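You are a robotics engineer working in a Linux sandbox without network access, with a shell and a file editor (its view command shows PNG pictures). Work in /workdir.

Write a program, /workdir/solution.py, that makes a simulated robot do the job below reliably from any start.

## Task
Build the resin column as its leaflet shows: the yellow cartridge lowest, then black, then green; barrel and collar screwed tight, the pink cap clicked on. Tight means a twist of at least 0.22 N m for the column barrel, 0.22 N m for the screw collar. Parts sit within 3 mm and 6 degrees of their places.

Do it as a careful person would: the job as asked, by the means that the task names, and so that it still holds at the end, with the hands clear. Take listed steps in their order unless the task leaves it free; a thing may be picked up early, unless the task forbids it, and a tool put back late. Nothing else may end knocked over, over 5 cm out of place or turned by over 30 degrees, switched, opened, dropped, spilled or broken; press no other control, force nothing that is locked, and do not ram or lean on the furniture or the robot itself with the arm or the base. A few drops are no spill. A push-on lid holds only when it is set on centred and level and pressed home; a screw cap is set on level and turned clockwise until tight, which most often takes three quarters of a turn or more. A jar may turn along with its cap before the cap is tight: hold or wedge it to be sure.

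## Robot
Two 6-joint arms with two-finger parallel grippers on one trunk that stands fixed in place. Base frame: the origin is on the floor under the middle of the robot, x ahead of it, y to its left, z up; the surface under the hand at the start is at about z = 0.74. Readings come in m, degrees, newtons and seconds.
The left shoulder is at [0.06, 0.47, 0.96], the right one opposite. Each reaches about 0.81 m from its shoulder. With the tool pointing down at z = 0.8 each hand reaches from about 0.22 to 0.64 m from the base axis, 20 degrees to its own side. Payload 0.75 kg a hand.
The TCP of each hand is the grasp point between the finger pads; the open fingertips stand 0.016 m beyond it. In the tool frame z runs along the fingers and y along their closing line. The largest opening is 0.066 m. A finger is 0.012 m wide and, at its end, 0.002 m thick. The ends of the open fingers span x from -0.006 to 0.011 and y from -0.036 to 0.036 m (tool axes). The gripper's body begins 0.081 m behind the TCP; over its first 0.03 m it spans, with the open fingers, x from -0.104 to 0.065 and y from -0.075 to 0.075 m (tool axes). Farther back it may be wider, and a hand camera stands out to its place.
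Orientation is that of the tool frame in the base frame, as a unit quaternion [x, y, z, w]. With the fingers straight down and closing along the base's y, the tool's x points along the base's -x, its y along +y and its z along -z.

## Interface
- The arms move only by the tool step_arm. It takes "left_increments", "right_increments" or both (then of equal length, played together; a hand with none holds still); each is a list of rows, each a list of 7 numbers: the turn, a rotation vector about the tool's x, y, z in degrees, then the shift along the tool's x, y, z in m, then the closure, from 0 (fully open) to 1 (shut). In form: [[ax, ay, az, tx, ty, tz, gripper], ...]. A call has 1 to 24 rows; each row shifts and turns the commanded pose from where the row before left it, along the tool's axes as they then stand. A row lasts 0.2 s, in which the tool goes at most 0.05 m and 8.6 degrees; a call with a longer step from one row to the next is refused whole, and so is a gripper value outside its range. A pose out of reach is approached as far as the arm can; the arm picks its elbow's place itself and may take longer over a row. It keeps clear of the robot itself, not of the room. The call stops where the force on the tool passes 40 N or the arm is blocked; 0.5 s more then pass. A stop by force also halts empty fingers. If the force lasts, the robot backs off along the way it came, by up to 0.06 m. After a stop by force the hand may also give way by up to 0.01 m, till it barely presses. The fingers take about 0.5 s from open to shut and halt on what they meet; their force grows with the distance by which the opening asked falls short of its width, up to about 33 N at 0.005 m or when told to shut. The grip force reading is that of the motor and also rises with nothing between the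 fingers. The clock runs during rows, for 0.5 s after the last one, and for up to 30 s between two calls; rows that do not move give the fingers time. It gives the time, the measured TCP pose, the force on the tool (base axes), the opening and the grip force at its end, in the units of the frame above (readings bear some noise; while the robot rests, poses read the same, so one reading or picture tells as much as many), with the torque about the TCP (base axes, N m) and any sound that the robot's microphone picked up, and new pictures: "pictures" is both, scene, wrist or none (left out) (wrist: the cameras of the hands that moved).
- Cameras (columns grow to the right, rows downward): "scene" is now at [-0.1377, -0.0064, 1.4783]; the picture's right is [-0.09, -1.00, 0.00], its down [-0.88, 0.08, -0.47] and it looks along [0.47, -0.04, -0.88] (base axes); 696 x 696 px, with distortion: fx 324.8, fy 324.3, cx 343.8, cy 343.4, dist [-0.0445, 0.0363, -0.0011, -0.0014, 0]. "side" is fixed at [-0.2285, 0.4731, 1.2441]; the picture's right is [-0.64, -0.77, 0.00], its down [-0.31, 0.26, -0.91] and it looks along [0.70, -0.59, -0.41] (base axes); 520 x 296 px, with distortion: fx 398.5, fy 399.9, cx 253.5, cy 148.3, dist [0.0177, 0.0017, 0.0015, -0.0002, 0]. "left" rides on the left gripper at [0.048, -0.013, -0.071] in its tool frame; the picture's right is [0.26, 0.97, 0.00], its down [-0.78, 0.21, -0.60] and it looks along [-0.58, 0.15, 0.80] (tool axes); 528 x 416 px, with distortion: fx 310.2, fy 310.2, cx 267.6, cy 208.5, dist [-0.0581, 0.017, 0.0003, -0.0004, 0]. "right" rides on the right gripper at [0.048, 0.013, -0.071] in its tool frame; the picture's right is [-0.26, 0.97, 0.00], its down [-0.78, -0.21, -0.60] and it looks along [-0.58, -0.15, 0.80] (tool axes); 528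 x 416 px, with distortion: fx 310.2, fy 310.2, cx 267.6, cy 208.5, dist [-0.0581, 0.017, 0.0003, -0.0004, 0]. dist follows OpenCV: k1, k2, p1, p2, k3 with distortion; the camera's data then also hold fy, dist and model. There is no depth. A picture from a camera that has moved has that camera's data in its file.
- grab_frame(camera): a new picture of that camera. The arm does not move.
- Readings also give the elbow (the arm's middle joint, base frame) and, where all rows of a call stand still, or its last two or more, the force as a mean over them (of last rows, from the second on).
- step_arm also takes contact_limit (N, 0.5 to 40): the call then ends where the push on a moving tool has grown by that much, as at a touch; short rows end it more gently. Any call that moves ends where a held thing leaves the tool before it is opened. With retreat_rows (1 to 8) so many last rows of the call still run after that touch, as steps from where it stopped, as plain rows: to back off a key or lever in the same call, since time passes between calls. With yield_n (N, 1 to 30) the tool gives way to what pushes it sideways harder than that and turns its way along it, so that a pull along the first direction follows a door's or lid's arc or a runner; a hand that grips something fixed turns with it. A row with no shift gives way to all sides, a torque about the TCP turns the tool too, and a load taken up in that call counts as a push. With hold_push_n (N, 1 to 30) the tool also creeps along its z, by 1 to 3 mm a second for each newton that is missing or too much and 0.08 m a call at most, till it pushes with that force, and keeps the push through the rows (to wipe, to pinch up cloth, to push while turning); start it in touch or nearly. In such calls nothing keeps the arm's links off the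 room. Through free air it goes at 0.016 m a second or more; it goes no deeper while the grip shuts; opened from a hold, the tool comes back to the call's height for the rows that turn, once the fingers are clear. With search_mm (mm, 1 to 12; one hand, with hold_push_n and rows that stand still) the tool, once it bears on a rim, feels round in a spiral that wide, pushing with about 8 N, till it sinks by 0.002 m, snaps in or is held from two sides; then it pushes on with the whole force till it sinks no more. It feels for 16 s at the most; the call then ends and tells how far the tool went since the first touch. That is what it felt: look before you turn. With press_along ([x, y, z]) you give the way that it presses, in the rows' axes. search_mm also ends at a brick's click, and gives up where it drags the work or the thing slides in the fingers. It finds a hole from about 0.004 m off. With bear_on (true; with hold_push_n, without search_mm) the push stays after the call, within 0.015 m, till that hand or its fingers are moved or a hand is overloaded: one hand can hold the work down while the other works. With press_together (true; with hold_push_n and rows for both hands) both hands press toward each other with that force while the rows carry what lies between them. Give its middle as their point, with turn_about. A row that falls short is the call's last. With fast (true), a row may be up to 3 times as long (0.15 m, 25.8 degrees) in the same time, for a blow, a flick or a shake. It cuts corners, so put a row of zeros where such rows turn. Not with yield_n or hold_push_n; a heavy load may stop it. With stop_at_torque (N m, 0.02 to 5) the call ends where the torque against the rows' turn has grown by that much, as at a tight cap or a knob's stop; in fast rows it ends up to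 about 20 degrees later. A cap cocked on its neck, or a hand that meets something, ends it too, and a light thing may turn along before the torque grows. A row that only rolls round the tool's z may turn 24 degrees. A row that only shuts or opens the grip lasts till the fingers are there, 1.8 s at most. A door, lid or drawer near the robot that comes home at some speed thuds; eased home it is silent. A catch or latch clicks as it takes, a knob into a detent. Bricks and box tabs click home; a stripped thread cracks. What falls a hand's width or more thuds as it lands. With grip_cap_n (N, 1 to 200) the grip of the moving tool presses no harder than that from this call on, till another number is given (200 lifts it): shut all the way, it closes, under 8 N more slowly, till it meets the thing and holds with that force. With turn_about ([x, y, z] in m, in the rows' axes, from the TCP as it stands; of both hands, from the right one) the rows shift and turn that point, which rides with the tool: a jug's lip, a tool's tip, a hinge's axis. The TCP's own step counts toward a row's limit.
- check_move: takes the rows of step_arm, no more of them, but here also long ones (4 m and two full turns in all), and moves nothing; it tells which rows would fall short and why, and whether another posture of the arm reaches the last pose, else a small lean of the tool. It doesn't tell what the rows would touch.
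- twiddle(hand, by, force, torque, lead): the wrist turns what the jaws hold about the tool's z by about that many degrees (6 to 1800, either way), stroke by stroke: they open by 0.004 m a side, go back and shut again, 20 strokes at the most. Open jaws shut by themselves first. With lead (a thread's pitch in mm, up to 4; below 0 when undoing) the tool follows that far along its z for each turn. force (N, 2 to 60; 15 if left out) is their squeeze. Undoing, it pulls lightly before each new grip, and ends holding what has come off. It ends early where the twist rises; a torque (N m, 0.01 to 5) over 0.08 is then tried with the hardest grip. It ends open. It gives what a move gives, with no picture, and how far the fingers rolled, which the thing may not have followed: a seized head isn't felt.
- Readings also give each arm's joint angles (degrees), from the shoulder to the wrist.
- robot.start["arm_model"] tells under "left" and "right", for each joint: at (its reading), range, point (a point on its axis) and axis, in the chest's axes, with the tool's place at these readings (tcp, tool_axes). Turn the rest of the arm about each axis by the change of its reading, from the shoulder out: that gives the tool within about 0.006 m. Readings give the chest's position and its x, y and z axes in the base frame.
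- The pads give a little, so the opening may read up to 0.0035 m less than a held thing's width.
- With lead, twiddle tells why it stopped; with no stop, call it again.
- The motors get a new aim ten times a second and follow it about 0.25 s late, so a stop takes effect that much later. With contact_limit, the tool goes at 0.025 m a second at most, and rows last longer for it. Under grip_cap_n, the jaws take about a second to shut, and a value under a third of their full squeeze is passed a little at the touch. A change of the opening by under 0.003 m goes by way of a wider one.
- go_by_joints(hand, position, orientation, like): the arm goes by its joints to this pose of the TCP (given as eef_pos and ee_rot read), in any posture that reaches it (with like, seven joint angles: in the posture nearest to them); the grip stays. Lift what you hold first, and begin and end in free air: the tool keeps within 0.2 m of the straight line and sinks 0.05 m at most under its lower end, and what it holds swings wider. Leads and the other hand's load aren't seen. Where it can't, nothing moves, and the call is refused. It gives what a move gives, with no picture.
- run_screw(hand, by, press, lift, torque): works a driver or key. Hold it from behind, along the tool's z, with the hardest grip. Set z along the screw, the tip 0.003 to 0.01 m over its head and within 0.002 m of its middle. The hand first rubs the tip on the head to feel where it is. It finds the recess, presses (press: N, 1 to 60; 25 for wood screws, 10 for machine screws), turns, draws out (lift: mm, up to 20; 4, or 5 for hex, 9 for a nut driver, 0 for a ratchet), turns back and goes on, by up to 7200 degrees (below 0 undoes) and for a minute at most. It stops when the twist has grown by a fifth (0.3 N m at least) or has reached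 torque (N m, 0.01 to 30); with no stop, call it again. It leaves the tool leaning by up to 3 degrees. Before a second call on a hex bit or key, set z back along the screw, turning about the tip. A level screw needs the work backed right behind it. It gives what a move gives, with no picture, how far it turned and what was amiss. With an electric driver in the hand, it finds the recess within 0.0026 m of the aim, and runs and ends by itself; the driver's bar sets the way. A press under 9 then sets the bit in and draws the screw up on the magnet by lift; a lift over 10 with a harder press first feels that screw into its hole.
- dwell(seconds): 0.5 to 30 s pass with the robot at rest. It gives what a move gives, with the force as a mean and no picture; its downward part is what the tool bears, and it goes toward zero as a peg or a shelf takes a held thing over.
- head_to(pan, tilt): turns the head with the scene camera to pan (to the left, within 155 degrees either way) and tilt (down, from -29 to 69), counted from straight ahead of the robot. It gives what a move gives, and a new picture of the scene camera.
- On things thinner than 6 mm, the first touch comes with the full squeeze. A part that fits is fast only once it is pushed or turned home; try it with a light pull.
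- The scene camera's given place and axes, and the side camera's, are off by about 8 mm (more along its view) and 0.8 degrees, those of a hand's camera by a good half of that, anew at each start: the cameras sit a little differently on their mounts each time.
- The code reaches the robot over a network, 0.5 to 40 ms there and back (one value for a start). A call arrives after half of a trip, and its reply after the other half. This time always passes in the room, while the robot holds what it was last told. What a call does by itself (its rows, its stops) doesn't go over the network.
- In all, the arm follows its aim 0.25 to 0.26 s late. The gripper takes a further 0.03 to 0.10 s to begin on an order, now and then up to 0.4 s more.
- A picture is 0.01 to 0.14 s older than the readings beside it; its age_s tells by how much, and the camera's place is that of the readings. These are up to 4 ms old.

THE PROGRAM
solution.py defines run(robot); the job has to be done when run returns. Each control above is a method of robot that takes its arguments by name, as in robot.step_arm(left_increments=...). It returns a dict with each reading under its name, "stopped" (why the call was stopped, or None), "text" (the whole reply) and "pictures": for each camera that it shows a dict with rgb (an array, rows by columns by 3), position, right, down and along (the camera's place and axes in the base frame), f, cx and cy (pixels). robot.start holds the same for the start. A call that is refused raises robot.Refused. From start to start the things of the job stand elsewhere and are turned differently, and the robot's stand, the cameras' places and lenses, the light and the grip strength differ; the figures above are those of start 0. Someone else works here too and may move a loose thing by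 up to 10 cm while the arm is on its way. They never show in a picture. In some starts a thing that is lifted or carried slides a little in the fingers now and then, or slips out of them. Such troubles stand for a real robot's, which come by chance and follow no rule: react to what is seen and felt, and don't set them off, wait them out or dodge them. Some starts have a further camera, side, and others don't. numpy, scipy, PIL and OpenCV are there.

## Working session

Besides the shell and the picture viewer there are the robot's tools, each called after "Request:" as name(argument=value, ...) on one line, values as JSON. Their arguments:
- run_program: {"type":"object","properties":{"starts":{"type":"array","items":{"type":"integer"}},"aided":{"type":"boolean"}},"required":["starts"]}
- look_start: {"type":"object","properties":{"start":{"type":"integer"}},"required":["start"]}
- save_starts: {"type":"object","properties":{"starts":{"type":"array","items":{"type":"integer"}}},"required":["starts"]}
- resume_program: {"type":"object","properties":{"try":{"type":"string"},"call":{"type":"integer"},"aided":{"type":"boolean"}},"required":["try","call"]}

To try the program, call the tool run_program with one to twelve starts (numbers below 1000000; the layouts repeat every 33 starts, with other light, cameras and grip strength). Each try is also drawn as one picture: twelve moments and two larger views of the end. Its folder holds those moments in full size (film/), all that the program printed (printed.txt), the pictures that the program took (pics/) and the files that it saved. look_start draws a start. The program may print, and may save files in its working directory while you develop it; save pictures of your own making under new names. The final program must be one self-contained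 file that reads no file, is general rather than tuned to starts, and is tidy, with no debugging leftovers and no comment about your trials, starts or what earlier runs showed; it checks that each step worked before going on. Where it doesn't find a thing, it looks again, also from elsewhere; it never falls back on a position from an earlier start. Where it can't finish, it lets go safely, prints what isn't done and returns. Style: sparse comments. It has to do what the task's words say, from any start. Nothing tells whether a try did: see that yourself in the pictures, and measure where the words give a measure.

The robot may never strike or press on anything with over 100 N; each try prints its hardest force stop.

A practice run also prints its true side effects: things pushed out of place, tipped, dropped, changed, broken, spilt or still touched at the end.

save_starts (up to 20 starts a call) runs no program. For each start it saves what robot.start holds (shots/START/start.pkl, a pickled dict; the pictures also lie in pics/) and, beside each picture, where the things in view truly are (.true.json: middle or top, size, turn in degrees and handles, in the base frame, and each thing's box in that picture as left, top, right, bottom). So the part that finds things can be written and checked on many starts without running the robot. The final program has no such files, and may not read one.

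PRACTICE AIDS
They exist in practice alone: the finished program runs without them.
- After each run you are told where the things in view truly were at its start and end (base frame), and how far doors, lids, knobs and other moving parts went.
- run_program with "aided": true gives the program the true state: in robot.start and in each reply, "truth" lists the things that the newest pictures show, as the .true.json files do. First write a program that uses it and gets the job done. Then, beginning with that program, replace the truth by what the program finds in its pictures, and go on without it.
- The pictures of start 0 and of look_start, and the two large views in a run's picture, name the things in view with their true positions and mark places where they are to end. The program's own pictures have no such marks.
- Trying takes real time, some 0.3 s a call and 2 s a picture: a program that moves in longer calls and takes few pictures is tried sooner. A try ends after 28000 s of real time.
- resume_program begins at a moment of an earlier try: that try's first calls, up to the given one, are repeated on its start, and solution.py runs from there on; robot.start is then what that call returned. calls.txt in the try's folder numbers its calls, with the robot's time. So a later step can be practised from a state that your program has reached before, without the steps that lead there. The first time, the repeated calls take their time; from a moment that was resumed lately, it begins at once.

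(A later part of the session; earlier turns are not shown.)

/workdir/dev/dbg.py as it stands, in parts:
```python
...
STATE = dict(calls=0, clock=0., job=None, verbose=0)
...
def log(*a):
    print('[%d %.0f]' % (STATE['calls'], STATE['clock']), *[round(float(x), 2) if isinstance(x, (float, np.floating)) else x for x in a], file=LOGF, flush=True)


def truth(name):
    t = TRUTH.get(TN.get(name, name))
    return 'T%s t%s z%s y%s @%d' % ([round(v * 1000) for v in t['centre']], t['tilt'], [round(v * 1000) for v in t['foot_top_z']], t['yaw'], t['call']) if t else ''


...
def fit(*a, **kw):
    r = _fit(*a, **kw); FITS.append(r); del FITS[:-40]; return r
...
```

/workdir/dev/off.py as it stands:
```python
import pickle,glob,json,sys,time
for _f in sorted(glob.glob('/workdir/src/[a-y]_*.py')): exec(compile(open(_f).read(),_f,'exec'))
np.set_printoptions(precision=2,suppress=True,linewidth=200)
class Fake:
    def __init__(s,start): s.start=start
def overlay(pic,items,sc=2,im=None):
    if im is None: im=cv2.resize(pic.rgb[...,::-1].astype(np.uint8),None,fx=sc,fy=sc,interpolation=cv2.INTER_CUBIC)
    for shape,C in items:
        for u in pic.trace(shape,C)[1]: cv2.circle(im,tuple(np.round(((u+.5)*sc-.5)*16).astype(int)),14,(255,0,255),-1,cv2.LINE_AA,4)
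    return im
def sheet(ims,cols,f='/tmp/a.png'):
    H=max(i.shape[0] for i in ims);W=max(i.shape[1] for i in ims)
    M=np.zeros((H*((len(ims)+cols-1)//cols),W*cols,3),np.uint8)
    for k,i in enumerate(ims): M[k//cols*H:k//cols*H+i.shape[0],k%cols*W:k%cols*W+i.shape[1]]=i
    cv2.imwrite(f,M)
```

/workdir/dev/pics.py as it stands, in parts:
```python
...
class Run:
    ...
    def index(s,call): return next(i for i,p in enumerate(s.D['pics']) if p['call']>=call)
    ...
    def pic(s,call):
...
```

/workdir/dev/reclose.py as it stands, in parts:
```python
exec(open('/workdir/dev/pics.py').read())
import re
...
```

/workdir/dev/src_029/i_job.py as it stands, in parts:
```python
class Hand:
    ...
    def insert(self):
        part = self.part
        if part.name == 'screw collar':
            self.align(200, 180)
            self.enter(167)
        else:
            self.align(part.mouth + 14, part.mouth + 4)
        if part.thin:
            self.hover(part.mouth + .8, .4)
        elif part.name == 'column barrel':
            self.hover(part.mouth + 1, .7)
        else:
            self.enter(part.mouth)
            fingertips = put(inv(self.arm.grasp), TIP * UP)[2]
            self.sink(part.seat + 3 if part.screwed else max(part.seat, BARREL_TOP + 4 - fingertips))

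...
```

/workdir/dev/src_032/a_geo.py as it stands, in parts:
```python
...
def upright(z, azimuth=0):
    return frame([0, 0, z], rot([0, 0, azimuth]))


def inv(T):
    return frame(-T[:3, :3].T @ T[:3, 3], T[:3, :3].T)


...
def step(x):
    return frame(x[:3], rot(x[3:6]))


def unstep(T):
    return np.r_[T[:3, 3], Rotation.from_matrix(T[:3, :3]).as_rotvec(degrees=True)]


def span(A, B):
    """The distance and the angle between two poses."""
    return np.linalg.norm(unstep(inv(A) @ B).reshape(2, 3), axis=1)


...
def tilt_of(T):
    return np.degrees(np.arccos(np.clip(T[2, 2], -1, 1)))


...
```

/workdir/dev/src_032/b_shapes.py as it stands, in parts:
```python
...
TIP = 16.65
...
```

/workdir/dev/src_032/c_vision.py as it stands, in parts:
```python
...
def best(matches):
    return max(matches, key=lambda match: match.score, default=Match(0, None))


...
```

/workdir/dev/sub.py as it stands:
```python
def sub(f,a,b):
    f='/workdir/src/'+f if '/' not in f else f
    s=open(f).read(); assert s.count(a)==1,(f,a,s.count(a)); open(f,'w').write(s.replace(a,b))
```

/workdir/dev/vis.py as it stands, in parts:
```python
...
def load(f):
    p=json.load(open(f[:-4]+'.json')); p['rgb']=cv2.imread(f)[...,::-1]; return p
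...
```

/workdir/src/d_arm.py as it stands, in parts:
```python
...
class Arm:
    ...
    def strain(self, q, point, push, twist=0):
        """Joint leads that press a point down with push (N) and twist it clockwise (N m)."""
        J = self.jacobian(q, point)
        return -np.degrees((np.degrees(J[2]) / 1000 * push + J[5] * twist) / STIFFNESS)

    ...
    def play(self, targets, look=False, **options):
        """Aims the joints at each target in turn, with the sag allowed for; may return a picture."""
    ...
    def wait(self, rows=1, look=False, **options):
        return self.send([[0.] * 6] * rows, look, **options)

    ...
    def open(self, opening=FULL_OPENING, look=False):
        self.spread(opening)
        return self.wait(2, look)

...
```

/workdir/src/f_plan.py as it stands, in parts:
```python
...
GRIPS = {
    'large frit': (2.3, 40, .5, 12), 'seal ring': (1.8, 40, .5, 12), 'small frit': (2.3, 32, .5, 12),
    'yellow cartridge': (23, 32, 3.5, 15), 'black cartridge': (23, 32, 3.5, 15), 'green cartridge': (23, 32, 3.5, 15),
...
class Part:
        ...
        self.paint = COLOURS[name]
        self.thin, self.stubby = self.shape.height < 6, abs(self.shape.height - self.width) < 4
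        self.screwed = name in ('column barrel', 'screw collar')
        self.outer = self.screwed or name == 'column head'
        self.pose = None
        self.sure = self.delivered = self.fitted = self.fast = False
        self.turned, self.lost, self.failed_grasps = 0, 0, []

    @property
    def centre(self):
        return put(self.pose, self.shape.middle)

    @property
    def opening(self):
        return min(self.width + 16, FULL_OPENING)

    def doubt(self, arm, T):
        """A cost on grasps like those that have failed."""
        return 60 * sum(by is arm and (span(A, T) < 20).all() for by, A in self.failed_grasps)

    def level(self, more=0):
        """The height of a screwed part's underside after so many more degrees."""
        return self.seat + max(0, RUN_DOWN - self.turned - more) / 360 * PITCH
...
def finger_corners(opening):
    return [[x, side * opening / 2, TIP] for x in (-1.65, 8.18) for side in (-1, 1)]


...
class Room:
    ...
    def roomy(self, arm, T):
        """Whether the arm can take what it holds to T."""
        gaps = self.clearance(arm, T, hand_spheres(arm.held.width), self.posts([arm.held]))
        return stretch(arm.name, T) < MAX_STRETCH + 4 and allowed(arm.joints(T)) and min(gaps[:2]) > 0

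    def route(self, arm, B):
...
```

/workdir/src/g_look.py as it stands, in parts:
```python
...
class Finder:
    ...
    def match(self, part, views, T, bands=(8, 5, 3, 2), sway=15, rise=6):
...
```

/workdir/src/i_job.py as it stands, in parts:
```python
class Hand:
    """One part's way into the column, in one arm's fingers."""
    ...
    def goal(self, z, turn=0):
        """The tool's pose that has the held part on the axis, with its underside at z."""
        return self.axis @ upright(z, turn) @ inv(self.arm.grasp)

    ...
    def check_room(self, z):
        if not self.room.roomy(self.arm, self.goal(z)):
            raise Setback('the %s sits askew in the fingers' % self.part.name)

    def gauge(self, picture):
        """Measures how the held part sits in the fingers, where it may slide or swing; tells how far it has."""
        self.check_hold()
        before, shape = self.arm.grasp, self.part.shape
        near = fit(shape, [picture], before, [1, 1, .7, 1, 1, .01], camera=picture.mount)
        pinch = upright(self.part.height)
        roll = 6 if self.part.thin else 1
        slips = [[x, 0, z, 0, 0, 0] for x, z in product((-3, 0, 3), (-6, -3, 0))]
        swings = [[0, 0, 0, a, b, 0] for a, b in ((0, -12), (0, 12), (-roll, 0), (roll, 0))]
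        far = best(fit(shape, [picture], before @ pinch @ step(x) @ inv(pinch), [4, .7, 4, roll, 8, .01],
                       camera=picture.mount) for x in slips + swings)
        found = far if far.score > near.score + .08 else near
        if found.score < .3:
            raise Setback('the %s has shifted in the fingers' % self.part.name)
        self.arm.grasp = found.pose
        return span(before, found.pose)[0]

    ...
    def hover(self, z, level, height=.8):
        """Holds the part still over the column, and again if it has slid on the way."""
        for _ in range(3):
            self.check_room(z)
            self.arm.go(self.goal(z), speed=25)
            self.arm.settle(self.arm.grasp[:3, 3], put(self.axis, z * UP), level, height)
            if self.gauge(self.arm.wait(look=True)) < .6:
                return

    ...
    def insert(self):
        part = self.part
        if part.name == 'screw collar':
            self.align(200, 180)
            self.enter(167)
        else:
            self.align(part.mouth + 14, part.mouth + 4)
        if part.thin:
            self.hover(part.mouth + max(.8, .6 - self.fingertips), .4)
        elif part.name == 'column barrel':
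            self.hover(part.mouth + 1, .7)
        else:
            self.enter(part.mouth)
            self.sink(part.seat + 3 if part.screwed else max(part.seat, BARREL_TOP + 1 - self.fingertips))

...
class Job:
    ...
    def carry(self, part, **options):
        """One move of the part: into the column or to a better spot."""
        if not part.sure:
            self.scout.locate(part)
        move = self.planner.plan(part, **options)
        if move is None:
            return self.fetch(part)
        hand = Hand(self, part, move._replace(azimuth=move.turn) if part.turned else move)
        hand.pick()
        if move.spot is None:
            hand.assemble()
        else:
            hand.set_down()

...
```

```bash
cd /workdir; cat > dev/regauge.py <<'EOF'
exec(open('/workdir/dev/pics.py').read())
import re
for n in sys.argv[1:]:
    R=Run(n)
    for l in R.log:
        m=re.match(r'\[(\d+) \d+\] gauge \[(.*?)\] (\S+)/(\S+) z (\S+) .* t(\d+) ',l)
        if not m: continue
        c=int(m.group(1)); i=R.index(c); M=R.D['pics'][i]
        if M['held'] not in('small frit','large frit','seal ring'): continue
        a,b=float(m.group(3)),float(m.group(4))
        if b<a+.05: continue
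        p=R.pic(c); part=Part(M['held']); before=M['grasp']; shape=part.shape
        near = fit(shape, [p], before, [1, 1, .7, 1, 1, .01], camera=p.mount)
        pinch = upright(part.height); roll=6
        slips = [[x, 0, z, 0, 0, 0] for x, z in product((-3, 0, 3), (-6, -3, 0))]
        swings = [[0, 0, 0, a, b, 0] for a, b in ((0, -12), (0, 12), (-roll, 0), (roll, 0))]
        far = best(fit(shape, [p], before @ pinch @ step(x) @ inv(pinch), [4, .7, 4, roll, 8, .01],camera=p.mount) for x in slips + swings)
        A=p.arm.pose
        print(n[4:],c,part.name,'z',m.group(5),'margin %.2f (%.2f)'%(far.score-near.score,far.score),'tilt near %.1f far %.1f true %s'%(tilt_of(A@near.pose),tilt_of(A@far.pose),m.group(6)),unstep(inv(near.pose)@far.pose)[:5].round(1))
EOF
python dev/regauge.py $(ls data | grep -E "^03[1-4]") | sort -k3,4 -k8,8n
```

```text
start109 72 large frit z 59.1 margin 0.04 (0.65) tilt near 0.8 far 3.5 true 2 [ 0.3  0.3 -0.7  2.9 -0.8]
start102 60 large frit z 34.2 margin 0.05 (0.68) tilt near 0.7 far 2.0 true 1 [-0.6 -0.2  0.9 -1.   1.1]
start104 60 large frit z 59.4 margin 0.05 (0.72) tilt near 0.1 far 5.2 true 1 [-0.4 -0.2 -0.8  1.4 -4.9]
start123 55 large frit z 31.1 margin 0.05 (0.74) tilt near 0.3 far 1.5 true 1 [-0.4  0.2  0.7 -0.9  1.5]
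start99 75 large frit z 62.6 margin 0.05 (0.77) tilt near 0.1 far 4.5 true 1 [-1.4  0.6 -0.2 -0.8 -4.5]
start102 72 large frit z 59.7 margin 0.06 (0.75) tilt near 0.4 far 5.0 true 1 [-0.4 -0.2 -0.8  1.5 -4.7]
start101 43 large frit z 62.7 margin 0.07 (0.70) tilt near 0.1 far 4.2 true 1 [-0.5 -0.4 -0.5  1.2 -4.2]
start106 62 large frit z 73.5 margin 0.07 (0.72) tilt near 0.9 far 2.6 true 1 [-0.5 -0.   0.9 -0.4  1.6]
start108 68 large frit z 58.3 margin 0.07 (0.67) tilt near 0.9 far 4.4 true 0 [-0.6 -0.3 -0.2  1.3 -3.3]
start118 61 large frit z 58.2 margin 0.08 (0.61) tilt near 1.0 far 1.5 true 2 [-0.2  0.   0.5 -0.2 -0.5]
start112 65 large frit z 62.5 margin 0.09 (0.77) tilt near 0.2 far 2.6 true 1 [-2.3 -0.1  1.4 -0.3 -2.5]
start105 63 large frit z 32.2 margin 0.10 (0.72) tilt near 0.3 far 1.3 true 1 [-0.2  0.   0.5 -0.6  1.2]
start113 94 large frit z 58.4 margin 0.10 (0.74) tilt near 1.2 far 3.0 true 3 [-0.3  0.   0.6 -0.9  1.7]
start100 53 large frit z 62.6 margin 0.11 (0.80) tilt near 0.3 far 3.3 true 1 [-1.  -0.4  0.1  1.  -3.5]
start114 58 large frit z 33.2 margin 0.12 (0.81) tilt near 0.7 far 0.9 true 0 [-0.2  0.1  0.4 -0.5  1.3]
start99 73 large frit z 32.1 margin 0.13 (0.74) tilt near 1.0 far 0.8 true 1 [-0.1  0.2  0.4 -0.5  1.5]
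start112 77 large frit z 60.8 margin 0.18 (0.71) tilt near 0.9 far 2.5 true 1 [ 1.8  0.3 -0.9  0.1  3.2]
start117 55 large frit z 33.8 margin 0.19 (0.66) tilt near 2.0 far 2.5 true 2 [1.  0.2 0.2 1.3 3. ]
start109 50 large frit z 32.0 margin 0.27 (0.73) tilt near 1.1 far 1.1 true 1 [ 1.   0.3 -1.   0.   0.1]
start112 56 large frit z 33.0 margin 0.28 (0.73) tilt near 0.7 far 1.8 true 1 [0.3 0.  0.  1.1 1. ]
start101 41 large frit z 34.8 margin 0.29 (0.69) tilt near 1.2 far 3.1 true 3 [ 0.4  0.2  0.5 -3.9  0.6]
start113 58 large frit z 31.2 margin 0.44 (0.77) tilt near 0.6 far 3.0 true 3 [ 1.  -0.7  2.4 -2.3  0.8]
start118 47 large frit z 33.0 margin 0.47 (0.75) tilt near 0.5 far 1.3 true 0 [-1.9  0.1 -1.6  0.3  1.6]
start131 58 large frit z 29.9 margin 0.52 (0.76) tilt near 0.4 far 1.3 true 1 [-0.8  0.4 -2.2 -0.7  0.6]
start126 96 seal ring z 60.5 margin 0.05 (0.64) tilt near 0.4 far 3.9 true 1 [-0.1  0.   0.2 -3.1 -3. ]
start131 82 seal ring z 71.9 margin 0.05 (0.63) tilt near 1.3 far 3.0 true 3 [ 0.2 -0.  -0.   1.3  1.3]
start131 83 seal ring z 61.7 margin 0.05 (0.64) tilt near 0.9 far 3.0 true 2 [-0.3  0.1  0.4  1.7  1.2]
start100 73 seal ring z 28.8 margin 0.06 (0.72) tilt near 0.7 far 1.8 true 1 [-1.3 -0.   1.1  0.2  1.2]
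start115 81 seal ring z 32.1 margin 0.06 (0.66) tilt near 0.5 far 2.1 true 1 [-0.5  0.1  0.9 -1.1  1.3]
start121 71 seal ring z 28.4 margin 0.06 (0.61) tilt near 0.4 far 2.4 true 1 [ 0.  -0.1  0.6  1.7  1.3]
start109 78 seal ring z 30.3 margin 0.07 (0.66) tilt near 0.3 far 1.7 true 0 [0.1 0.  0.5 0.2 1.4]
start129 69 seal ring z 33.1 margin 0.07 (0.63) tilt near 1.0 far 4.1 true 4 [-0.8 -0.   1.2  2.   2.5]
start131 81 seal ring z 32.8 margin 0.11 (0.63) tilt near 1.4 far 4.2 true 4 [-0.3  0.2  0.3  2.9  0.4]
start112 260 small frit z 175.1 margin 0.05 (0.65) tilt near 0.8 far 3.2 true 1 [-0.6 -0.1  0.7  2.   1.3]
start112 261 small frit z 163.2 margin 0.05 (0.62) tilt near 0.5 far 2.0 true 1 [ 0.8 -0.  -1.   0.9 -1.3]
start108 252 small frit z 159.9 margin 0.06 (0.57) tilt near 0.3 far 8.5 true 1 [ 0.6  0.1 -1.8 -1.2 -8.5]
start112 228 small frit z 34.5 margin 0.06 (0.72) tilt near 1.0 far 2.9 true 2 [-0.9  0.1  1.2  1.4  1.4]
start118 262 small frit z 33.7 margin 0.06 (0.88) tilt near 2.3 far 3.7 true 3 [-1.1  0.1  0.7  1.1  0.9]
start129 235 small frit z 171.2 margin 0.06 (0.70) tilt near 1.6 far 3.4 true 2 [-0.4 -0.2  0.6 -1.   1.5]
start100 286 small frit z 159.7 margin 0.07 (0.65) tilt near 0.4 far 5.6 true 0 [-0.5 -0.2 -0.6  0.6 -5.2]
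start112 239 small frit z 34.1 margin 0.07 (0.73) tilt near 0.9 far 4.6 true 4 [-1.  -0.1  1.4  3.3  2. ]
start112 229 small frit z 174.9 margin 0.08 (0.67) tilt near 0.4 far 3.7 true 2 [-0.9 -0.3  1.1  2.8  1.8]
start112 240 small frit z 179.3 margin 0.08 (0.68) tilt near 0.9 far 4.6 true 3 [-1.  -0.3  1.3  3.5  2.1]
start109 308 small frit z 161.6 margin 0.09 (0.69) tilt near 0.1 far 8.1 true 6 [ 0.2  0.1  1.3 -1.   8. ]
start117 237 small frit z 161.5 margin 0.09 (0.72) tilt near 0.2 far 7.5 true 5 [ 0.5  0.3  0.8 -1.2  7.2]
start121 232 small frit z 161.5 margin 0.09 (0.70) tilt near 0.2 far 3.7 true 1 [-1.3 -0.5  0.6  1.6 -3.5]
start117 235 small frit z 160.9 margin 0.10 (0.73) tilt near 0.4 far 7.5 true 2 [-0.2 -0.2 -0.9  0.7 -7.5]
start101 201 small frit z 34.7 margin 0.12 (0.71) tilt near 0.7 far 3.4 true 2 [-0.6  0.   1.1  2.6  1.9]
start109 300 small frit z 159.7 margin 0.12 (0.73) tilt near 0.3 far 5.9 true 1 [-0.5 -0.1 -0.4  1.  -5.7]
start112 230 small frit z 162.3 margin 0.12 (0.68) tilt near 0.4 far 5.8 true 1 [-1.1 -0.2  0.2  1.5 -5.4]
start117 231 small frit z 162.2 margin 0.13 (0.74) tilt near 0.2 far 7.4 true 5 [ 0.4  0.3  0.8 -1.3  7.1]
start115 231 small frit z 32.7 margin 0.14 (0.64) tilt near 0.7 far 0.8 true 1 [ 1.1  0.  -0.5  0.5  0.6]
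start117 226 small frit z 161.2 margin 0.14 (0.71) tilt near 0.4 far 4.8 true 1 [-1.  -0.5  0.2  1.6 -4.9]
start108 261 small frit z 159.2 margin 0.15 (0.63) tilt near 0.6 far 7.4 true 0 [-0.1 -0.1 -0.8  2.4 -6.6]
start112 242 small frit z 162.4 margin 0.15 (0.70) tilt near 0.2 far 7.9 true 6 [ 0.3  0.1  1.2 -1.4  7.7]
start129 242 small frit z 158.8 margin 0.17 (0.69) tilt near 0.4 far 6.0 true 0 [ 0.6  0.2 -1.4 -0.1 -5.7]
start108 251 small frit z 171.9 margin 0.23 (0.59) tilt near 1.0 far 0.9 true 1 [ 1.1  0.3 -3.2 -0.1  1.8]
start107 226 small frit z 33.9 margin 0.45 (0.69) tilt near 0.4 far 3.2 true 3 [ 1.2 -0.1  1.5 -2.5  1.2]
start106 202 small frit z 35.3 margin 0.48 (0.74) tilt near 0.4 far 3.0 true 2 [0.6 0.8 0.9 1.7 2.5]
```

```bash
cd /workdir; sed -e "s/not in('small frit'/in('small frit'/; s/roll=6/roll=1/; s/b<a+.05/b<a+.06/" dev/regauge.py > /tmp/rg2.py; python /tmp/rg2.py $(ls data | grep -E "^03[1-4]") | sort -k3,4 -k8,8n | awk '$8<0.3' | cut -c6-
```

```text
102 99 column barrel z 70.3 margin 0.24 (0.60) tilt near 0.7 far 0.5 true 1 [-0.3 -0.1 -5.8 -0.1  0.3]
107 263 column head z 154.4 margin 0.06 (0.56) tilt near 0.2 far 1.7 true 5 [ 0.5  0.4 -0.4  1.3 -1.1]
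109 330 column head z 151.2 margin 0.07 (0.61) tilt near 0.7 far 2.1 true 4 [ 1.4  0.1 -0.6  0.6 -2.7]
121 279 column head z 158.4 margin 0.08 (0.66) tilt near 1.7 far 3.1 true 4 [-0.5  0.  -0.1  0.2  1.5]
126 279 column head z 158.5 margin 0.11 (0.58) tilt near 1.9 far 4.2 true 6 [-0.8 -0.3 -0.1 -0.6  2.2]
112 297 column head z 161.2 margin 0.13 (0.58) tilt near 0.7 far 7.9 true 8 [ 3.4  0.   0.6 -0.1 -7.2]
100 309 column head z 150.6 margin 0.14 (0.70) tilt near 0.4 far 3.2 true 2 [ 1.   0.1  0.6  0.5 -3. ]
112 276 column head z 163.0 margin 0.14 (0.69) tilt near 1.0 far 6.9 true 5 [ 1.5  0.1  1.   0.1 -6. ]
109 329 column head z 157.8 margin 0.16 (0.67) tilt near 1.0 far 3.8 true 5 [-1.1 -0.4  0.1 -1.5  2.8]
126 281 column head z 153.0 margin 0.17 (0.59) tilt near 0.7 far 3.3 true 2 [ 1.  -0.   0.1  0.4 -3.9]
129 257 column head z 18.1 margin 0.17 (0.47) tilt near 17.8 far 20.0 true 18 [ 1.6  0.   0.2 -0.7  2.2]
112 285 column head z 159.0 margin 0.20 (0.67) tilt near 0.6 far 3.3 true 3 [ 1.4  0.  -0.3  0.3 -3.8]
99 343 column head z 21.3 margin 0.23 (0.69) tilt near 1.1 far 1.2 true 0 [ 1.  -0.3 -1.2 -0.7 -2.2]
101 213 column head z 21.7 margin 0.25 (0.67) tilt near 0.3 far 0.6 true 0 [-0.5  0.  -0.7  0.5 -0.8]
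118 288 column head z 19.1 margin 0.29 (0.64) tilt near 20.6 far 27.5 true 29 [-1.6  0.1  1.4  0.6  6.9]
105 410 green cartridge z 157.3 margin 0.08 (0.74) tilt near 1.8 far 2.5 true 3 [ 0.3  0.  -0.1  0.1 -0.7]
100 259 green cartridge z 174.5 margin 0.10 (0.74) tilt near 0.9 far 1.3 true 1 [-0.2 -0.   0.5  0.1 -0.4]
115 196 green cartridge z 14.3 margin 0.26 (0.54) tilt near 17.4 far 4.3 true 1 [  7.6   0.2  -1.    0.9 -13.1]
100 418 luer cap z 185.2 margin 0.05 (0.56) tilt near 0.2 far 2.2 true 2 [ 0.9  0.1 -0.4  0.2 -2.1]
104 315 luer cap z 24.5 margin 0.06 (0.68) tilt near 0.5 far 1.4 true 0 [ 1.2  0.  -1.1 -0.9 -0.5]
112 418 luer cap z 18.9 margin 0.06 (0.68) tilt near 0.9 far 0.2 true 1 [-1.3 -0.1  1.1  0.1 -0.6]
112 644 luer cap z 23.7 margin 0.06 (0.64) tilt near 0.9 far 0.4 true 1 [ 1.  -0.  -0.7 -0.2 -1.1]
101 286 luer cap z 20.3 margin 0.07 (0.59) tilt near 0.6 far 0.2 true 1 [ 0.5  0.2 -0.9 -0.2  0.4]
109 409 luer cap z 186.5 margin 0.07 (0.51) tilt near 0.3 far 3.6 true 4 [ 2.   0.3 -1.   0.1 -3.7]
108 361 luer cap z 18.2 margin 0.08 (0.76) tilt near 0.2 far 1.2 true 1 [-0.  -0.   0.2 -0.  -1.1]
131 416 luer cap z 24.1 margin 0.14 (0.70) tilt near 0.6 far 1.5 true 0 [ 1.6 -0.3 -1.2 -0.7 -0.6]
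112 496 luer cap z 21.3 margin 0.20 (0.68) tilt near 0.9 far 0.1 true 1 [-1.1 -0.   1.   0.1 -0.8]
126 306 screw collar z 158.7 margin 0.09 (0.50) tilt near 2.0 far 3.1 true 3 [ 0.4 -0.  -0.1 -0.1 -1.1]
112 335 screw collar z 199.6 margin 0.10 (0.76) tilt near 0.9 far 1.6 true 2 [ 1.4  0.1 -0.8  0.2 -1. ]
113 313 screw collar z 161.7 margin 0.26 (0.61) tilt near 0.5 far 4.1 true 5 [ 1.   0.   0.1  0.3 -3.8]
107 167 yellow cartridge z 163.5 margin 0.17 (0.78) tilt near 0.2 far 4.1 true 4 [ 0.3 -0.   0.6  0.4 -4.2]
107 166 yellow cartridge z 170.5 margin 0.21 (0.59) tilt near 0.9 far 0.6 true 4 [ 1.1  0.  -2.6 -0.2  1. ]
128 147 yellow cartridge z 158.8 margin 0.24 (0.81) tilt near 1.1 far 3.5 true 4 [-1.  -0.1  0.3 -0.3  2.4]
```

```bash
cd /workdir; python - <<'EOF'
exec(open('/workdir/dev/sub.py').read())
sub('i_job.py','''        found = far if far.score > near.score + .08 else near
''','''        # a disc just over the mouth is easily mixed up with the rim behind it
        mistakable = self.part.thin and span(self.goal(self.part.mouth), self.arm.pose)[0] < 9
        found = far if far.score > near.score + (.2 if mistakable else .06) else near
''')
sub('i_job.py','''        for _ in range(3):
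            self.check_room(z)
''','''        for _ in range(3):
            z = max(z, self.part.mouth + .6 - self.fingertips)
            self.check_room(z)
''')
sub('i_job.py',"self.hover(part.mouth + max(.8, .6 - self.fingertips), .4)","self.hover(part.mouth + .8, .4)")
sub('f_plan.py',"and min(gaps[:2]) > 0\n","and min(gaps[:2]) > -1\n")
sub('f_plan.py',"for x in (-1.65, 8.18) for side","for x in (-.5, 7.2) for side")
sub('f_plan.py','''    @property
    def opening(self):
''','''    @property
    def leaning(self):
        return 5 < tilt_of(self.pose) % 90 < 85

    @property
    def opening(self):
''')
sub('i_job.py','''        """One move of the part: into the column or to a better spot."""
        if not part.sure:
''','''        """One move of the part: into the column or to a better spot."""
        if not part.sure or part.leaning and not part.delivered:  # what leans may have slid down since
''')
EOF
grep -n "finger_corners" src/*.py; cat dev/mkresume.py; cat > dev/unscrew.py <<'EOF'


_screw = Hand.screw
def screw_and_test(self):
    _screw(self)
    arm, part = self.arm, self.part
    STATE['verbose'] = 0
    before = arm.pose
    arm.wait(look=True); log('TEST', part.name, 'tool tilt %.0f' % (180 - tilt_of(arm.pose)), truth(part.name), truth('column barrel'), truth('column foot'))
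    for twist in (.1, .15, .2, .24, .28, .32, .36, .4, .45, .5, .56):
        lead = arm.strain(arm.q, [0, 0, TIP], 9, -twist)
        arm.play([arm.q + lead / 2] + [arm.q + lead] * 3, look=True)
        turned = unstep(inv(before) @ arm.pose)[5]
        log('TEST', twist, 'roll torque %.2f turned %.1f' % (arm.roll_torque, turned), truth(part.name)[-14:], truth('column barrel')[-14:], truth('column foot')[-14:])
        arm.play([arm.q] * 2)
        if abs(turned) > 10:
            break
    for _ in range(4):
        log('TEST again', self.twist())
Hand.screw = screw_and_test
EOF
./build.sh dev/dbg.py dev/unscrew.py
```

```text
src/f_plan.py:73:def finger_corners(opening):
src/i_job.py:23:        return put(inv(self.arm.grasp), finger_corners(self.arm.opening))[:, 2].min()
src/i_job.py:267:        points = put(arm.pose, np.r_[put(arm.grasp, part.shape.rims), finger_corners(part.opening)])
# mkresume.py RUN CALL -> dev/state.py
import sys,pickle,base64,os
name,call=sys.argv[1],int(sys.argv[2])
f='/workdir/data/'+name if os.path.exists('/workdir/data/'+name) else '/workdir/runs/'+name
D=pickle.load(open(f+'/data.pkl','rb'))['pics']
m=next((p for p in D if p['call']>call),D[-1]); last=[p for p in D if p['call']<=call][-1]
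arms={}
for p in D:
    if p['grey'] is not None and p['arm'] not in arms: arms[p['arm']]=(p['errors'],p['grey'])
cal={p['arm']:p['errors'] for p in D}
for a in ('left','right'):
    if a not in arms: arms[a]=(cal[a],list(arms.values())[0][1])
first=next(p for p in D if all(v[0] is not None for v in p['parts'].values()))
rails=[[*first['parts'][n][0][:2,3],25] for n in ('large frit','seal ring','small frit')]
S=dict(arms=arms,foot=m['foot'],board=m['board'],parts=m['parts'],rails=rails,active=last['arm'],truth=m['truth'])
open('/workdir/dev/state.py','w').write('''

import base64
S = pickle.loads(base64.b64decode(%r))
def _build(job):
    for k, v in S['truth'].items(): TRUTH.setdefault(k, v)
    for arm in job.arms:
        arm.errors, arm.grey = S['arms'][arm.name]
        arm.anchor()
        if arm.name == S['active']: job.scout.active = arm
    job.room.foot, job.room.board, job.room.rails = S['foot'], S['board'], np.array(S['rails'])
    for p in job.parts:
        p.pose, p.sure, p.fitted = S['parts'][p.name]; p.fast = p.fitted
    job.assemble()
Job.build = _build
'''%base64.b64encode(pickle.dumps(S)))
1870 solution.py
```

Request:
run_program(starts=[125,133], aided=true)

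```text
start 125: the program ran to its end; ended at 1061 s after 521 calls; force stops 0; side effects: none; picture: runs/035_start125/film.png
truly, at the start (base frame, m): large frit middle [0.47, 0.135, 0.761], turned -90.0 degrees; seal ring middle [0.47, -0.095, 0.76], turned -90.0 degrees; resin cartridge middle [0.517, -0.179, 0.763], turned 28.0 degrees; carbon cartridge middle [0.583, 0.112, 0.764], turned -73.0 degrees; guard cartridge middle [0.452, -0.195, 0.763], turned 41.0 degrees; small frit middle [0.47, 0.22, 0.761], turned -90.0 degrees; column head middle [0.54, 0.22, 0.77], turned -90.0 degrees; column barrel middle [0.65, 0.163, 0.802], turned 179.0 degrees; screw collar middle [0.639, -0.129, 0.758], turned -85.0 degrees; luer cap middle [0.49, 0.088, 0.757], turned -76.0 degrees; column kit board middle [0.54, 0.02, 0.75], turned -90.0 degrees; column foot middle [0.57, 0.02, 0.778], turned -90.0 degrees
truly, at the end (base frame, m): large frit middle [0.564, 0.022, 0.796], turned -43.0 degrees; seal ring middle [0.564, 0.022, 0.8], turned -73.0 degrees; resin cartridge middle [0.564, 0.022, 0.816], turned 87.0 degrees; carbon cartridge middle [0.565, 0.022, 0.846], turned -93.0 degrees; guard cartridge middle [0.565, 0.022, 0.876], turned 167.0 degrees; small frit middle [0.565, 0.022, 0.893], turned 179.0 degrees; column head middle [0.564, 0.022, 0.918], turned -140.0 degrees; column barrel middle [0.565, 0.022, 0.854], turned 173.0 degrees; screw collar middle [0.565, 0.022, 0.905], turned -33.0 degrees; luer cap middle [0.564, 0.022, 0.939], turned -146.0 degrees; folded scrub top middle [0.559, -0.424, 0.769], turned -89.0 degrees; folded scrub top middle [0.576, -0.419, 0.749], turned -91.0 degrees; blue scrub top middle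 [0.571, 0.485, 0.758]
The column is built.

start 133: the program ran to its end; ended at 1083 s after 532 calls; force stops 0; side effects: none; picture: runs/035_start133/film.png
truly, at the start (base frame, m): large frit middle [0.37, 0.135, 0.761], turned -90.0 degrees; seal ring middle [0.37, -0.095, 0.76], turned -90.0 degrees; resin cartridge middle [0.365, 0.004, 0.764], turned 154.0 degrees; carbon cartridge middle [0.318, 0.199, 0.764], turned -129.0 degrees; guard cartridge middle [0.29, -0.138, 0.759], turned 25.0 degrees; small frit middle [0.37, 0.22, 0.761], turned -90.0 degrees; column head middle [0.44, 0.22, 0.77], turned -90.0 degrees; column barrel middle [0.528, 0.18, 0.802], turned -134.0 degrees; screw collar middle [0.506, -0.166, 0.758], turned 71.0 degrees; luer cap middle [0.508, -0.088, 0.756], turned 75.0 degrees; column foot middle [0.47, 0.02, 0.778], turned -90.0 degrees; column kit board middle [0.44, 0.02, 0.75], turned -90.0 degrees; blue scrub top middle [0.47, 0.485, 0.758]; resin column leaflet middle [0.737, 0.01, 0.873], turned -96.0 degrees; folded scrub top middle [0.459, -0.424, 0.769], turned -89.0 degrees; folded scrub top middle [0.476, -0.419, 0.749], turned -91.0 degrees
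truly, at the end (base frame, m): large frit middle [0.465, 0.024, 0.797], turned -92.0 degrees; seal ring middle [0.466, 0.024, 0.8], turned -79.0 degrees; resin cartridge middle [0.465, 0.024, 0.817], turned 165.0 degrees; carbon cartridge middle [0.466, 0.023, 0.847], turned 143.0 degrees; guard cartridge middle [0.466, 0.023, 0.877], turned 78.0 degrees; small frit middle [0.466, 0.023, 0.894], turned -171.0 degrees; column head middle [0.466, 0.024, 0.919], turned -160.0 degrees; column barrel middle [0.466, 0.024, 0.855], turned -128.0 degrees; screw collar middle [0.466, 0.024, 0.905], turned 69.0 degrees; luer cap middle [0.466, 0.023, 0.94], turned 51.0 degrees; folded scrub top middle [0.459, -0.424, 0.769], turned -89.0 degrees; blue scrub top middle [0.47, 0.485, 0.758]; folded scrub top middle [0.476, -0.419, 0.749], turned -91.0 degrees
The column is built.
```

```bash
cd /workdir; for r in 125 133; do grep -E "TEST|result|firm" runs/035_start$r/log.txt | sed 's/ z\[[0-9, ]*\]//g; s/np.float64//g' | cut -c1-170; done
```

```text
[114 284] firm -41.24 35
[171 427] result [0.24 0.61] False
[178 437] result [0.27 0.46] False
[187 449] result [0.33 0.47] False
[188 450] TEST column barrel tool tilt 35 T[567, 21, 854] t0 y177.0 @188 T[567, 21, 854] t0 y177.0 @188 T[567, 21, 777] t0 y-91.0 @188
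[189 451] TEST 0.1 roll torque 0.01 turned -0.4 7] y177.0 @189 7] y177.0 @189 7] y-91.0 @189
[191 453] TEST 0.15 roll torque 0.12 turned -0.5 7] y177.0 @191 7] y177.0 @191 7] y-91.0 @191
[193 456] TEST 0.2 roll torque 0.11 turned -0.8 7] y177.0 @193 7] y177.0 @193 6] y-91.0 @193
[195 458] TEST 0.24 roll torque 0.14 turned -0.9 7] y177.0 @195 7] y177.0 @195 6] y-91.0 @195
[197 460] TEST 0.28 roll torque 0.16 turned -1.4 7] y177.0 @197 7] y177.0 @197 7] y-91.0 @197
[199 462] TEST 0.32 roll torque 0.20 turned -1.7 7] y178.0 @199 7] y178.0 @199 7] y-91.0 @199
[201 465] TEST 0.36 roll torque 0.20 turned -2.1 7] y178.0 @201 7] y178.0 @201 7] y-91.0 @201
[203 467] TEST 0.4 roll torque 0.17 turned -3.0 7] y178.0 @203 7] y178.0 @203 7] y-91.0 @203
[205 469] TEST 0.45 roll torque 0.27 turned -3.1 7] y178.0 @205 7] y178.0 @205 6] y-91.0 @205
[207 472] TEST 0.5 roll torque 0.32 turned -3.2 7] y178.0 @207 7] y178.0 @207 6] y-91.0 @207
[209 474] TEST 0.56 roll torque 0.35 turned -3.4 7] y178.0 @209 7] y178.0 @209 7] y-91.0 @209
[215 481] result [0.26 0.62] True
[215 481] TEST again ((0.256601825478055), (0.6176484869663367))
[220 488] result [0.37 0.2 ] True
[220 488] TEST again ((0.3706450267915438), (0.20404442228623235))
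[225 494] result [0.23 0.51] True
[225 494] TEST again ((0.23052628735451638), (0.5144080956243102))
[230 500] result [0.31 0.32] True
[230 500] TEST again ((0.3098454138715872), (0.32453951396098574))
[368 781] firm 43.92 40
[445 945] result [0.36 0.43] False
[446 946] TEST screw collar tool tilt 40 T[564, 22, 905] t0 y-32.0 @446 T[564, 22, 854] t0 y173.0 @446 T[564, 22, 777] t0 y-92.0 @446
[447 947] TEST 0.1 roll torque 0.06 turned -0.0 5] y-32.0 @447 7] y173.0 @447 7] y-92.0 @447
[449 949] TEST 0.15 roll torque -0.02 turned 0.1 5] y-33.0 @449 7] y173.0 @449 7] y-92.0 @449
[451 952] TEST 0.2 roll torque 0.13 turned 0.1 5] y-33.0 @451 7] y173.0 @451 6] y-92.0 @451
[453 954] TEST 0.24 roll torque 0.15 turned -0.0 5] y-33.0 @453 7] y173.0 @453 6] y-92.0 @453
[455 956] TEST 0.28 roll torque 0.13 turned -0.3 5] y-32.0 @455 7] y173.0 @455 6] y-92.0 @455
[457 959] TEST 0.32 roll torque 0.12 turned -0.5 5] y-32.0 @457 7] y173.0 @457 6] y-92.0 @457
[459 961] TEST 0.36 roll torque 0.14 turned -0.8 5] y-32.0 @459 7] y173.0 @459 6] y-92.0 @459
[461 963] TEST 0.4 roll torque 0.15 turned -0.9 5] y-32.0 @461 7] y173.0 @461 7] y-92.0 @461
[463 966] TEST 0.45 roll torque 0.25 turned -1.0 5] y-32.0 @463 7] y173.0 @463 6] y-92.0 @463
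[465 968] TEST 0.5 roll torque 0.26 turned -0.9 5] y-32.0 @465 7] y173.0 @465 6] y-92.0 @465
[467 970] TEST 0.56 roll torque 0.28 turned -1.4 5] y-31.0 @467 7] y173.0 @467 6] y-92.0 @467
[473 978] result [0.29 0.42] True
[473 978] TEST again ((0.2892472292966541), (0.41658389266199325))
[478 984] result [0.34 0.19] True
[478 984] TEST again ((0.33550518437904486), (0.1879063488068045))
[483 990] result [0.32 0.17] True
[483 990] TEST again ((0.31566169661280136), (0.17240547888313662))
[488 996] result [0.31 0.08] True
[488 996] TEST again ((0.30731326403791664), (0.07565433532417025))
[519 1055] result None True
[120 311] firm -47.6 10
[161 419] result [0.34 2.54] False
[162 420] TEST column barrel tool tilt 9 T[469, 21, 855] t0 y-122.0 @162 T[469, 21, 855] t0 y-122.0 @162 T[469, 21, 778] t0 y-90.0 @162
[163 421] TEST 0.1 roll torque 0.06 turned -0.2 ] y-122.0 @163 ] y-122.0 @163 7] y-90.0 @163
[165 423] TEST 0.15 roll torque 0.04 turned -0.8 ] y-122.0 @165 ] y-122.0 @165 7] y-90.0 @165
[167 426] TEST 0.2 roll torque 0.20 turned -0.9 ] y-122.0 @167 ] y-122.0 @167 6] y-90.0 @167
[169 428] TEST 0.24 roll torque 0.16 turned -1.4 ] y-122.0 @169 ] y-122.0 @169 7] y-90.0 @169
[171 430] TEST 0.28 roll torque 0.25 turned -1.9 ] y-122.0 @171 ] y-122.0 @171 6] y-90.0 @171
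[173 432] TEST 0.32 roll torque 0.26 turned -2.4 ] y-121.0 @173 ] y-121.0 @173 7] y-90.0 @173
[175 434] TEST 0.36 roll torque 0.10 turned -4.3 ] y-121.0 @175 ] y-121.0 @175 7] y-90.0 @175
[177 437] TEST 0.4 roll torque 0.30 turned -4.8 ] y-121.0 @177 ] y-121.0 @177 6] y-90.0 @177
[179 439] TEST 0.45 roll torque 0.30 turned -6.2 ] y-120.0 @179 ] y-120.0 @179 6] y-90.0 @179
[181 441] TEST 0.5 roll torque 0.13 turned -8.0 ] y-119.0 @181 ] y-119.0 @181 6] y-90.0 @181
[183 444] TEST 0.56 roll torque 0.14 turned -10.4 ] y-117.0 @183 ] y-117.0 @183 6] y-90.0 @183
[189 451] result [0.29 4.15] True
[189 451] TEST again ((0.29353775747371963), (4.14586204391665))
[194 457] result [0.33 1.95] True
[194 457] TEST again ((0.32767469683071426), (1.9476152624591012))
[199 463] result [0.39 1.38] True
[199 463] TEST again ((0.39098083984511794), (1.37715523803095))
[204 470] result [0.39 0.81] True
[204 470] TEST again ((0.39361724026632655), (0.805339951465064))
[351 773] firm 50.76 20
[393 891] result [0.24 3.47] False
[404 904] result [0.21 3.03] False
[412 915] result [0.24 2.67] False
[421 927] result [0.24 2.32] False
[436 950] result [0.3  1.17] False
[447 964] result [0.28 1.13] False
[457 977] result [0.32 1.13] False
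[458 978] TEST screw collar tool tilt 20 T[466, 24, 905] t0 y70.0 @458 T[466, 24, 854] t0 y-127.0 @458 T[466, 24, 778] t0 y-91.0 @458
[459 979] TEST 0.1 roll torque 0.05 turned -0.0 15] y70.0 @459 ] y-127.0 @459 6] y-91.0 @459
[461 981] TEST 0.15 roll torque 0.11 turned -0.2 15] y70.0 @461 ] y-127.0 @461 6] y-91.0 @461
[463 983] TEST 0.2 roll torque 0.09 turned -0.4 15] y70.0 @463 ] y-127.0 @463 6] y-91.0 @463
[465 986] TEST 0.24 roll torque 0.16 turned -0.5 15] y70.0 @465 ] y-127.0 @465 6] y-91.0 @465
[467 988] TEST 0.28 roll torque 0.16 turned -0.8 15] y71.0 @467 ] y-127.0 @467 6] y-91.0 @467
[469 990] TEST 0.32 roll torque 0.25 turned -1.0 15] y71.0 @469 ] y-127.0 @469 6] y-91.0 @469
[471 992] TEST 0.36 roll torque 0.23 turned -1.5 15] y71.0 @471 ] y-127.0 @471 7] y-91.0 @471
[473 995] TEST 0.4 roll torque 0.23 turned -2.0 15] y71.0 @473 ] y-127.0 @473 6] y-91.0 @473
[475 997] TEST 0.45 roll torque 0.29 turned -2.5 15] y72.0 @475 ] y-127.0 @475 6] y-91.0 @475
[477 999] TEST 0.5 roll torque 0.33 turned -3.2 15] y72.0 @477 ] y-127.0 @477 6] y-91.0 @477
[479 1001] TEST 0.56 roll torque 0.38 turned -4.1 15] y72.0 @479 ] y-126.0 @479 6] y-91.0 @479
[485 1008] result [0.33 1.03] True
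[485 1008] TEST again ((0.3253020144960562), (1.031404895092906))
[490 1015] result [0.33 1.25] True
[490 1015] TEST again ((0.3309243374958273), (1.2518108907253243))
[495 1021] result [0.31 1.22] True
[495 1021] TEST again ((0.30603370743831065), (1.2163346002650146))
[500 1027] result [0.35 0.96] True
[500 1027] TEST again ((0.34636489514639335), (0.9607358872486772))
[530 1076] result None True
```

```bash
cd /workdir; cp -r runs/035_* data/; cat > dev/tight.py <<'EOF'
import sys,glob,re,pickle,numpy as np
rows=[]
for pre in sys.argv[1:]:
  for d in sorted(glob.glob('/workdir/data/%s*'%pre)):
    P=pickle.load(open(d+'/data.pkl','rb'))['pics']; L=open(d+'/log.txt').read().split('\n')
    firm=[(int(l[1:].split()[0]),int(l.split()[-1])) for l in L if '] firm' in l]
    for name,base in (('column barrel','column foot'),('screw collar','column barrel')):
        go=[int(l[1:].split()[0]) for l in L if 'let go '+name in l]
        if not go: continue
        f=[x for x in firm if x[0]<go[-1]]
        if not f: continue
        c0,tilt=f[-1]
        A=[p for p in P if p['call']<=c0][-1]['truth']; B=[p for p in P if p['call']>go[-1]]
        if not B: continue
        E=B[-1]['truth']; B=B[0]['truth']
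        rel=lambda T:T[name]['yaw']-T[base]['yaw']
        res=[re.search(r'result \[(.*?)\]',l).group(1).split() for l in L if 'result [' in l and c0<int(l[1:].split()[0])<=go[-1]]
        rows.append((name,tilt,d.split('/')[-1],(rel(A)-rel(B)+90)%360-90,(rel(A)-rel(E)+90)%360-90,' '.join('%s/%s'%tuple(r) for r in res[-5:])))
for r in sorted(rows): print(*r)
EOF
python dev/tight.py 029 031 032 033 034 035
```

```text
column barrel 0 029_start50 9.0 10.0 0.38/1.18
column barrel 0 031_start107 20.0 23.0 0.27/3.35 0.37/2.44
column barrel 0 032_start101 21.0 24.0 0.29/3.76 0.4/2.06
column barrel 0 032_start104 21.0 24.0 0.34/2.58
column barrel 0 032_start108 21.0 23.0 0.33/3.21 0.36/2.38
column barrel 0 032_start112 21.0 26.0 0.36/2.33
column barrel 0 033_start109 22.0 24.0 0.1/5.14 0.27/3.41 0.28/3.05 0.26/2.89 0.3/2.23
column barrel 0 034_start129 20.0 23.0 0.31/3.26 0.3/2.58
column barrel 5 029_start56 20.0 23.0 0.32/1.67
column barrel 5 032_start102 20.0 25.0 0.32/2.91
column barrel 5 032_start106 6.0 9.0 0.38/1.96
column barrel 5 033_start112 29.0 33.0 0.32/2.97
column barrel 5 034_start117 20.0 24.0 0.23/4.38 0.31/2.94
column barrel 5 034_start121 20.0 24.0 0.36/1.75
column barrel 5 034_start128 7.0 12.0 0.31/2.29
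column barrel 10 031_start100 103.0 105.0 0.05/3.5 0.06/3.03 0.28/3.12 0.34/1.89
column barrel 10 032_start113 20.0 26.0 0.32/1.62
column barrel 10 034_start126 22.0 26.0 0.33/2.26
column barrel 10 035_start133 23.0 26.0 0.34/2.54 0.29/4.15 0.33/1.95 0.39/1.38 0.39/0.81
column barrel 20 029_start54 245.0 245.0 0.37/0.69
column barrel 20 029_start61 20.0 22.0 0.33/1.14
column barrel 20 029_start64 20.0 20.0 0.35/0.71
column barrel 20 032_start105 5.0 11.0 0.34/0.96
column barrel 20 032_start114 23.0 26.0 0.29/4.21 0.29/3.48 0.26/4.45 0.32/3.94 0.32/1.52
column barrel 20 034_start123 19.0 23.0 0.35/0.59
column barrel 25 032_start115 6.0 9.0 0.31/1.23
column barrel 25 032_start99 60.0 64.0 0.18/3.63 0.18/3.04 0.25/2.59 0.21/1.79 0.32/0.77
column barrel 25 034_start118 19.0 25.0 0.34/1.37
column barrel 30 029_start59 71.0 76.0 0.29/1.44 0.29/0.96 0.34/1.12
column barrel 30 034_start131 22.0 25.0 0.24/0.73 0.27/0.59 0.32/0.36
column barrel 35 035_start125 22.0 25.0 0.33/0.47 0.26/0.62 0.37/0.2 0.23/0.51 0.31/0.32
screw collar 0 029_start50 9.0 9.0 0.35/2.43
screw collar 0 032_start101 11.0 11.0 0.36/2.17
screw collar 0 032_start104 27.0 26.0 0.24/3.94 0.33/3.08 0.41/1.84
screw collar 0 032_start108 10.0 10.0 0.31/2.71
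screw collar 0 033_start109 9.0 9.0 0.3/2.66
screw collar 0 033_start112 11.0 11.0 0.38/2.05
screw collar 0 034_start129 10.0 10.0 0.35/2.8
screw collar 5 029_start56 34.0 34.0 0.24/5.18 0.29/3.84 0.33/2.75
screw collar 5 031_start107 10.0 10.0 0.32/2.48
screw collar 5 032_start102 10.0 10.0 0.3/4.61 0.26/3.24 0.37/2.22
screw collar 5 032_start106 23.0 23.0 0.3/3.05 0.35/2.84
screw collar 5 032_start112 0.0 0.0 0.39/0.77
screw collar 5 034_start117 9.0 9.0 0.32/2.91
screw collar 5 034_start121 11.0 11.0 0.35/2.52
screw collar 5 034_start128 12.0 12.0 0.3/4.58 0.25/4.85 0.08/3.4 0.31/3.36 0.3/2.63
screw collar 10 032_start113 11.0 11.0 0.4/1.58
screw collar 10 032_start99 10.0 10.0 0.38/1.85
screw collar 10 034_start118 10.0 10.0 0.29/3.31 0.33/4.22 0.16/4.94 0.33/2.55
screw collar 10 034_start123 26.0 26.0 0.28/2.98 0.28/2.04 0.34/2.27
screw collar 10 034_start126 25.0 25.0 0.27/2.88 0.3/2.84
screw collar 15 032_start115 12.0 12.0 0.25/2.09 0.29/1.6 0.3/1.07
screw collar 20 031_start100 23.0 23.0 0.29/0.93 0.33/1.17
screw collar 20 034_start131 22.0 22.0 0.29/1.63 0.3/1.36 0.32/1.65
screw collar 20 035_start133 14.0 14.0 0.32/1.13 0.33/1.03 0.33/1.25 0.31/1.22 0.35/0.96
screw collar 25 032_start114 13.0 13.0 0.25/2.28 0.25/2. 0.24/1.56 0.23/1.55 0.31/1.71
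screw collar 30 029_start61 22.0 22.0 0.32/0.56
screw collar 30 029_start64 21.0 21.0 0.33/1.03
screw collar 30 032_start105 12.0 12.0 0.29/1.23 0.25/1.73 0.23/1.98 0.27/1.79 0.32/1.96
screw collar 40 029_start59 12.0 12.0 0.34/0.48
screw collar 40 035_start125 11.0 11.0 0.36/0.43 0.29/0.42 0.34/0.19 0.32/0.17 0.31/0.08
```

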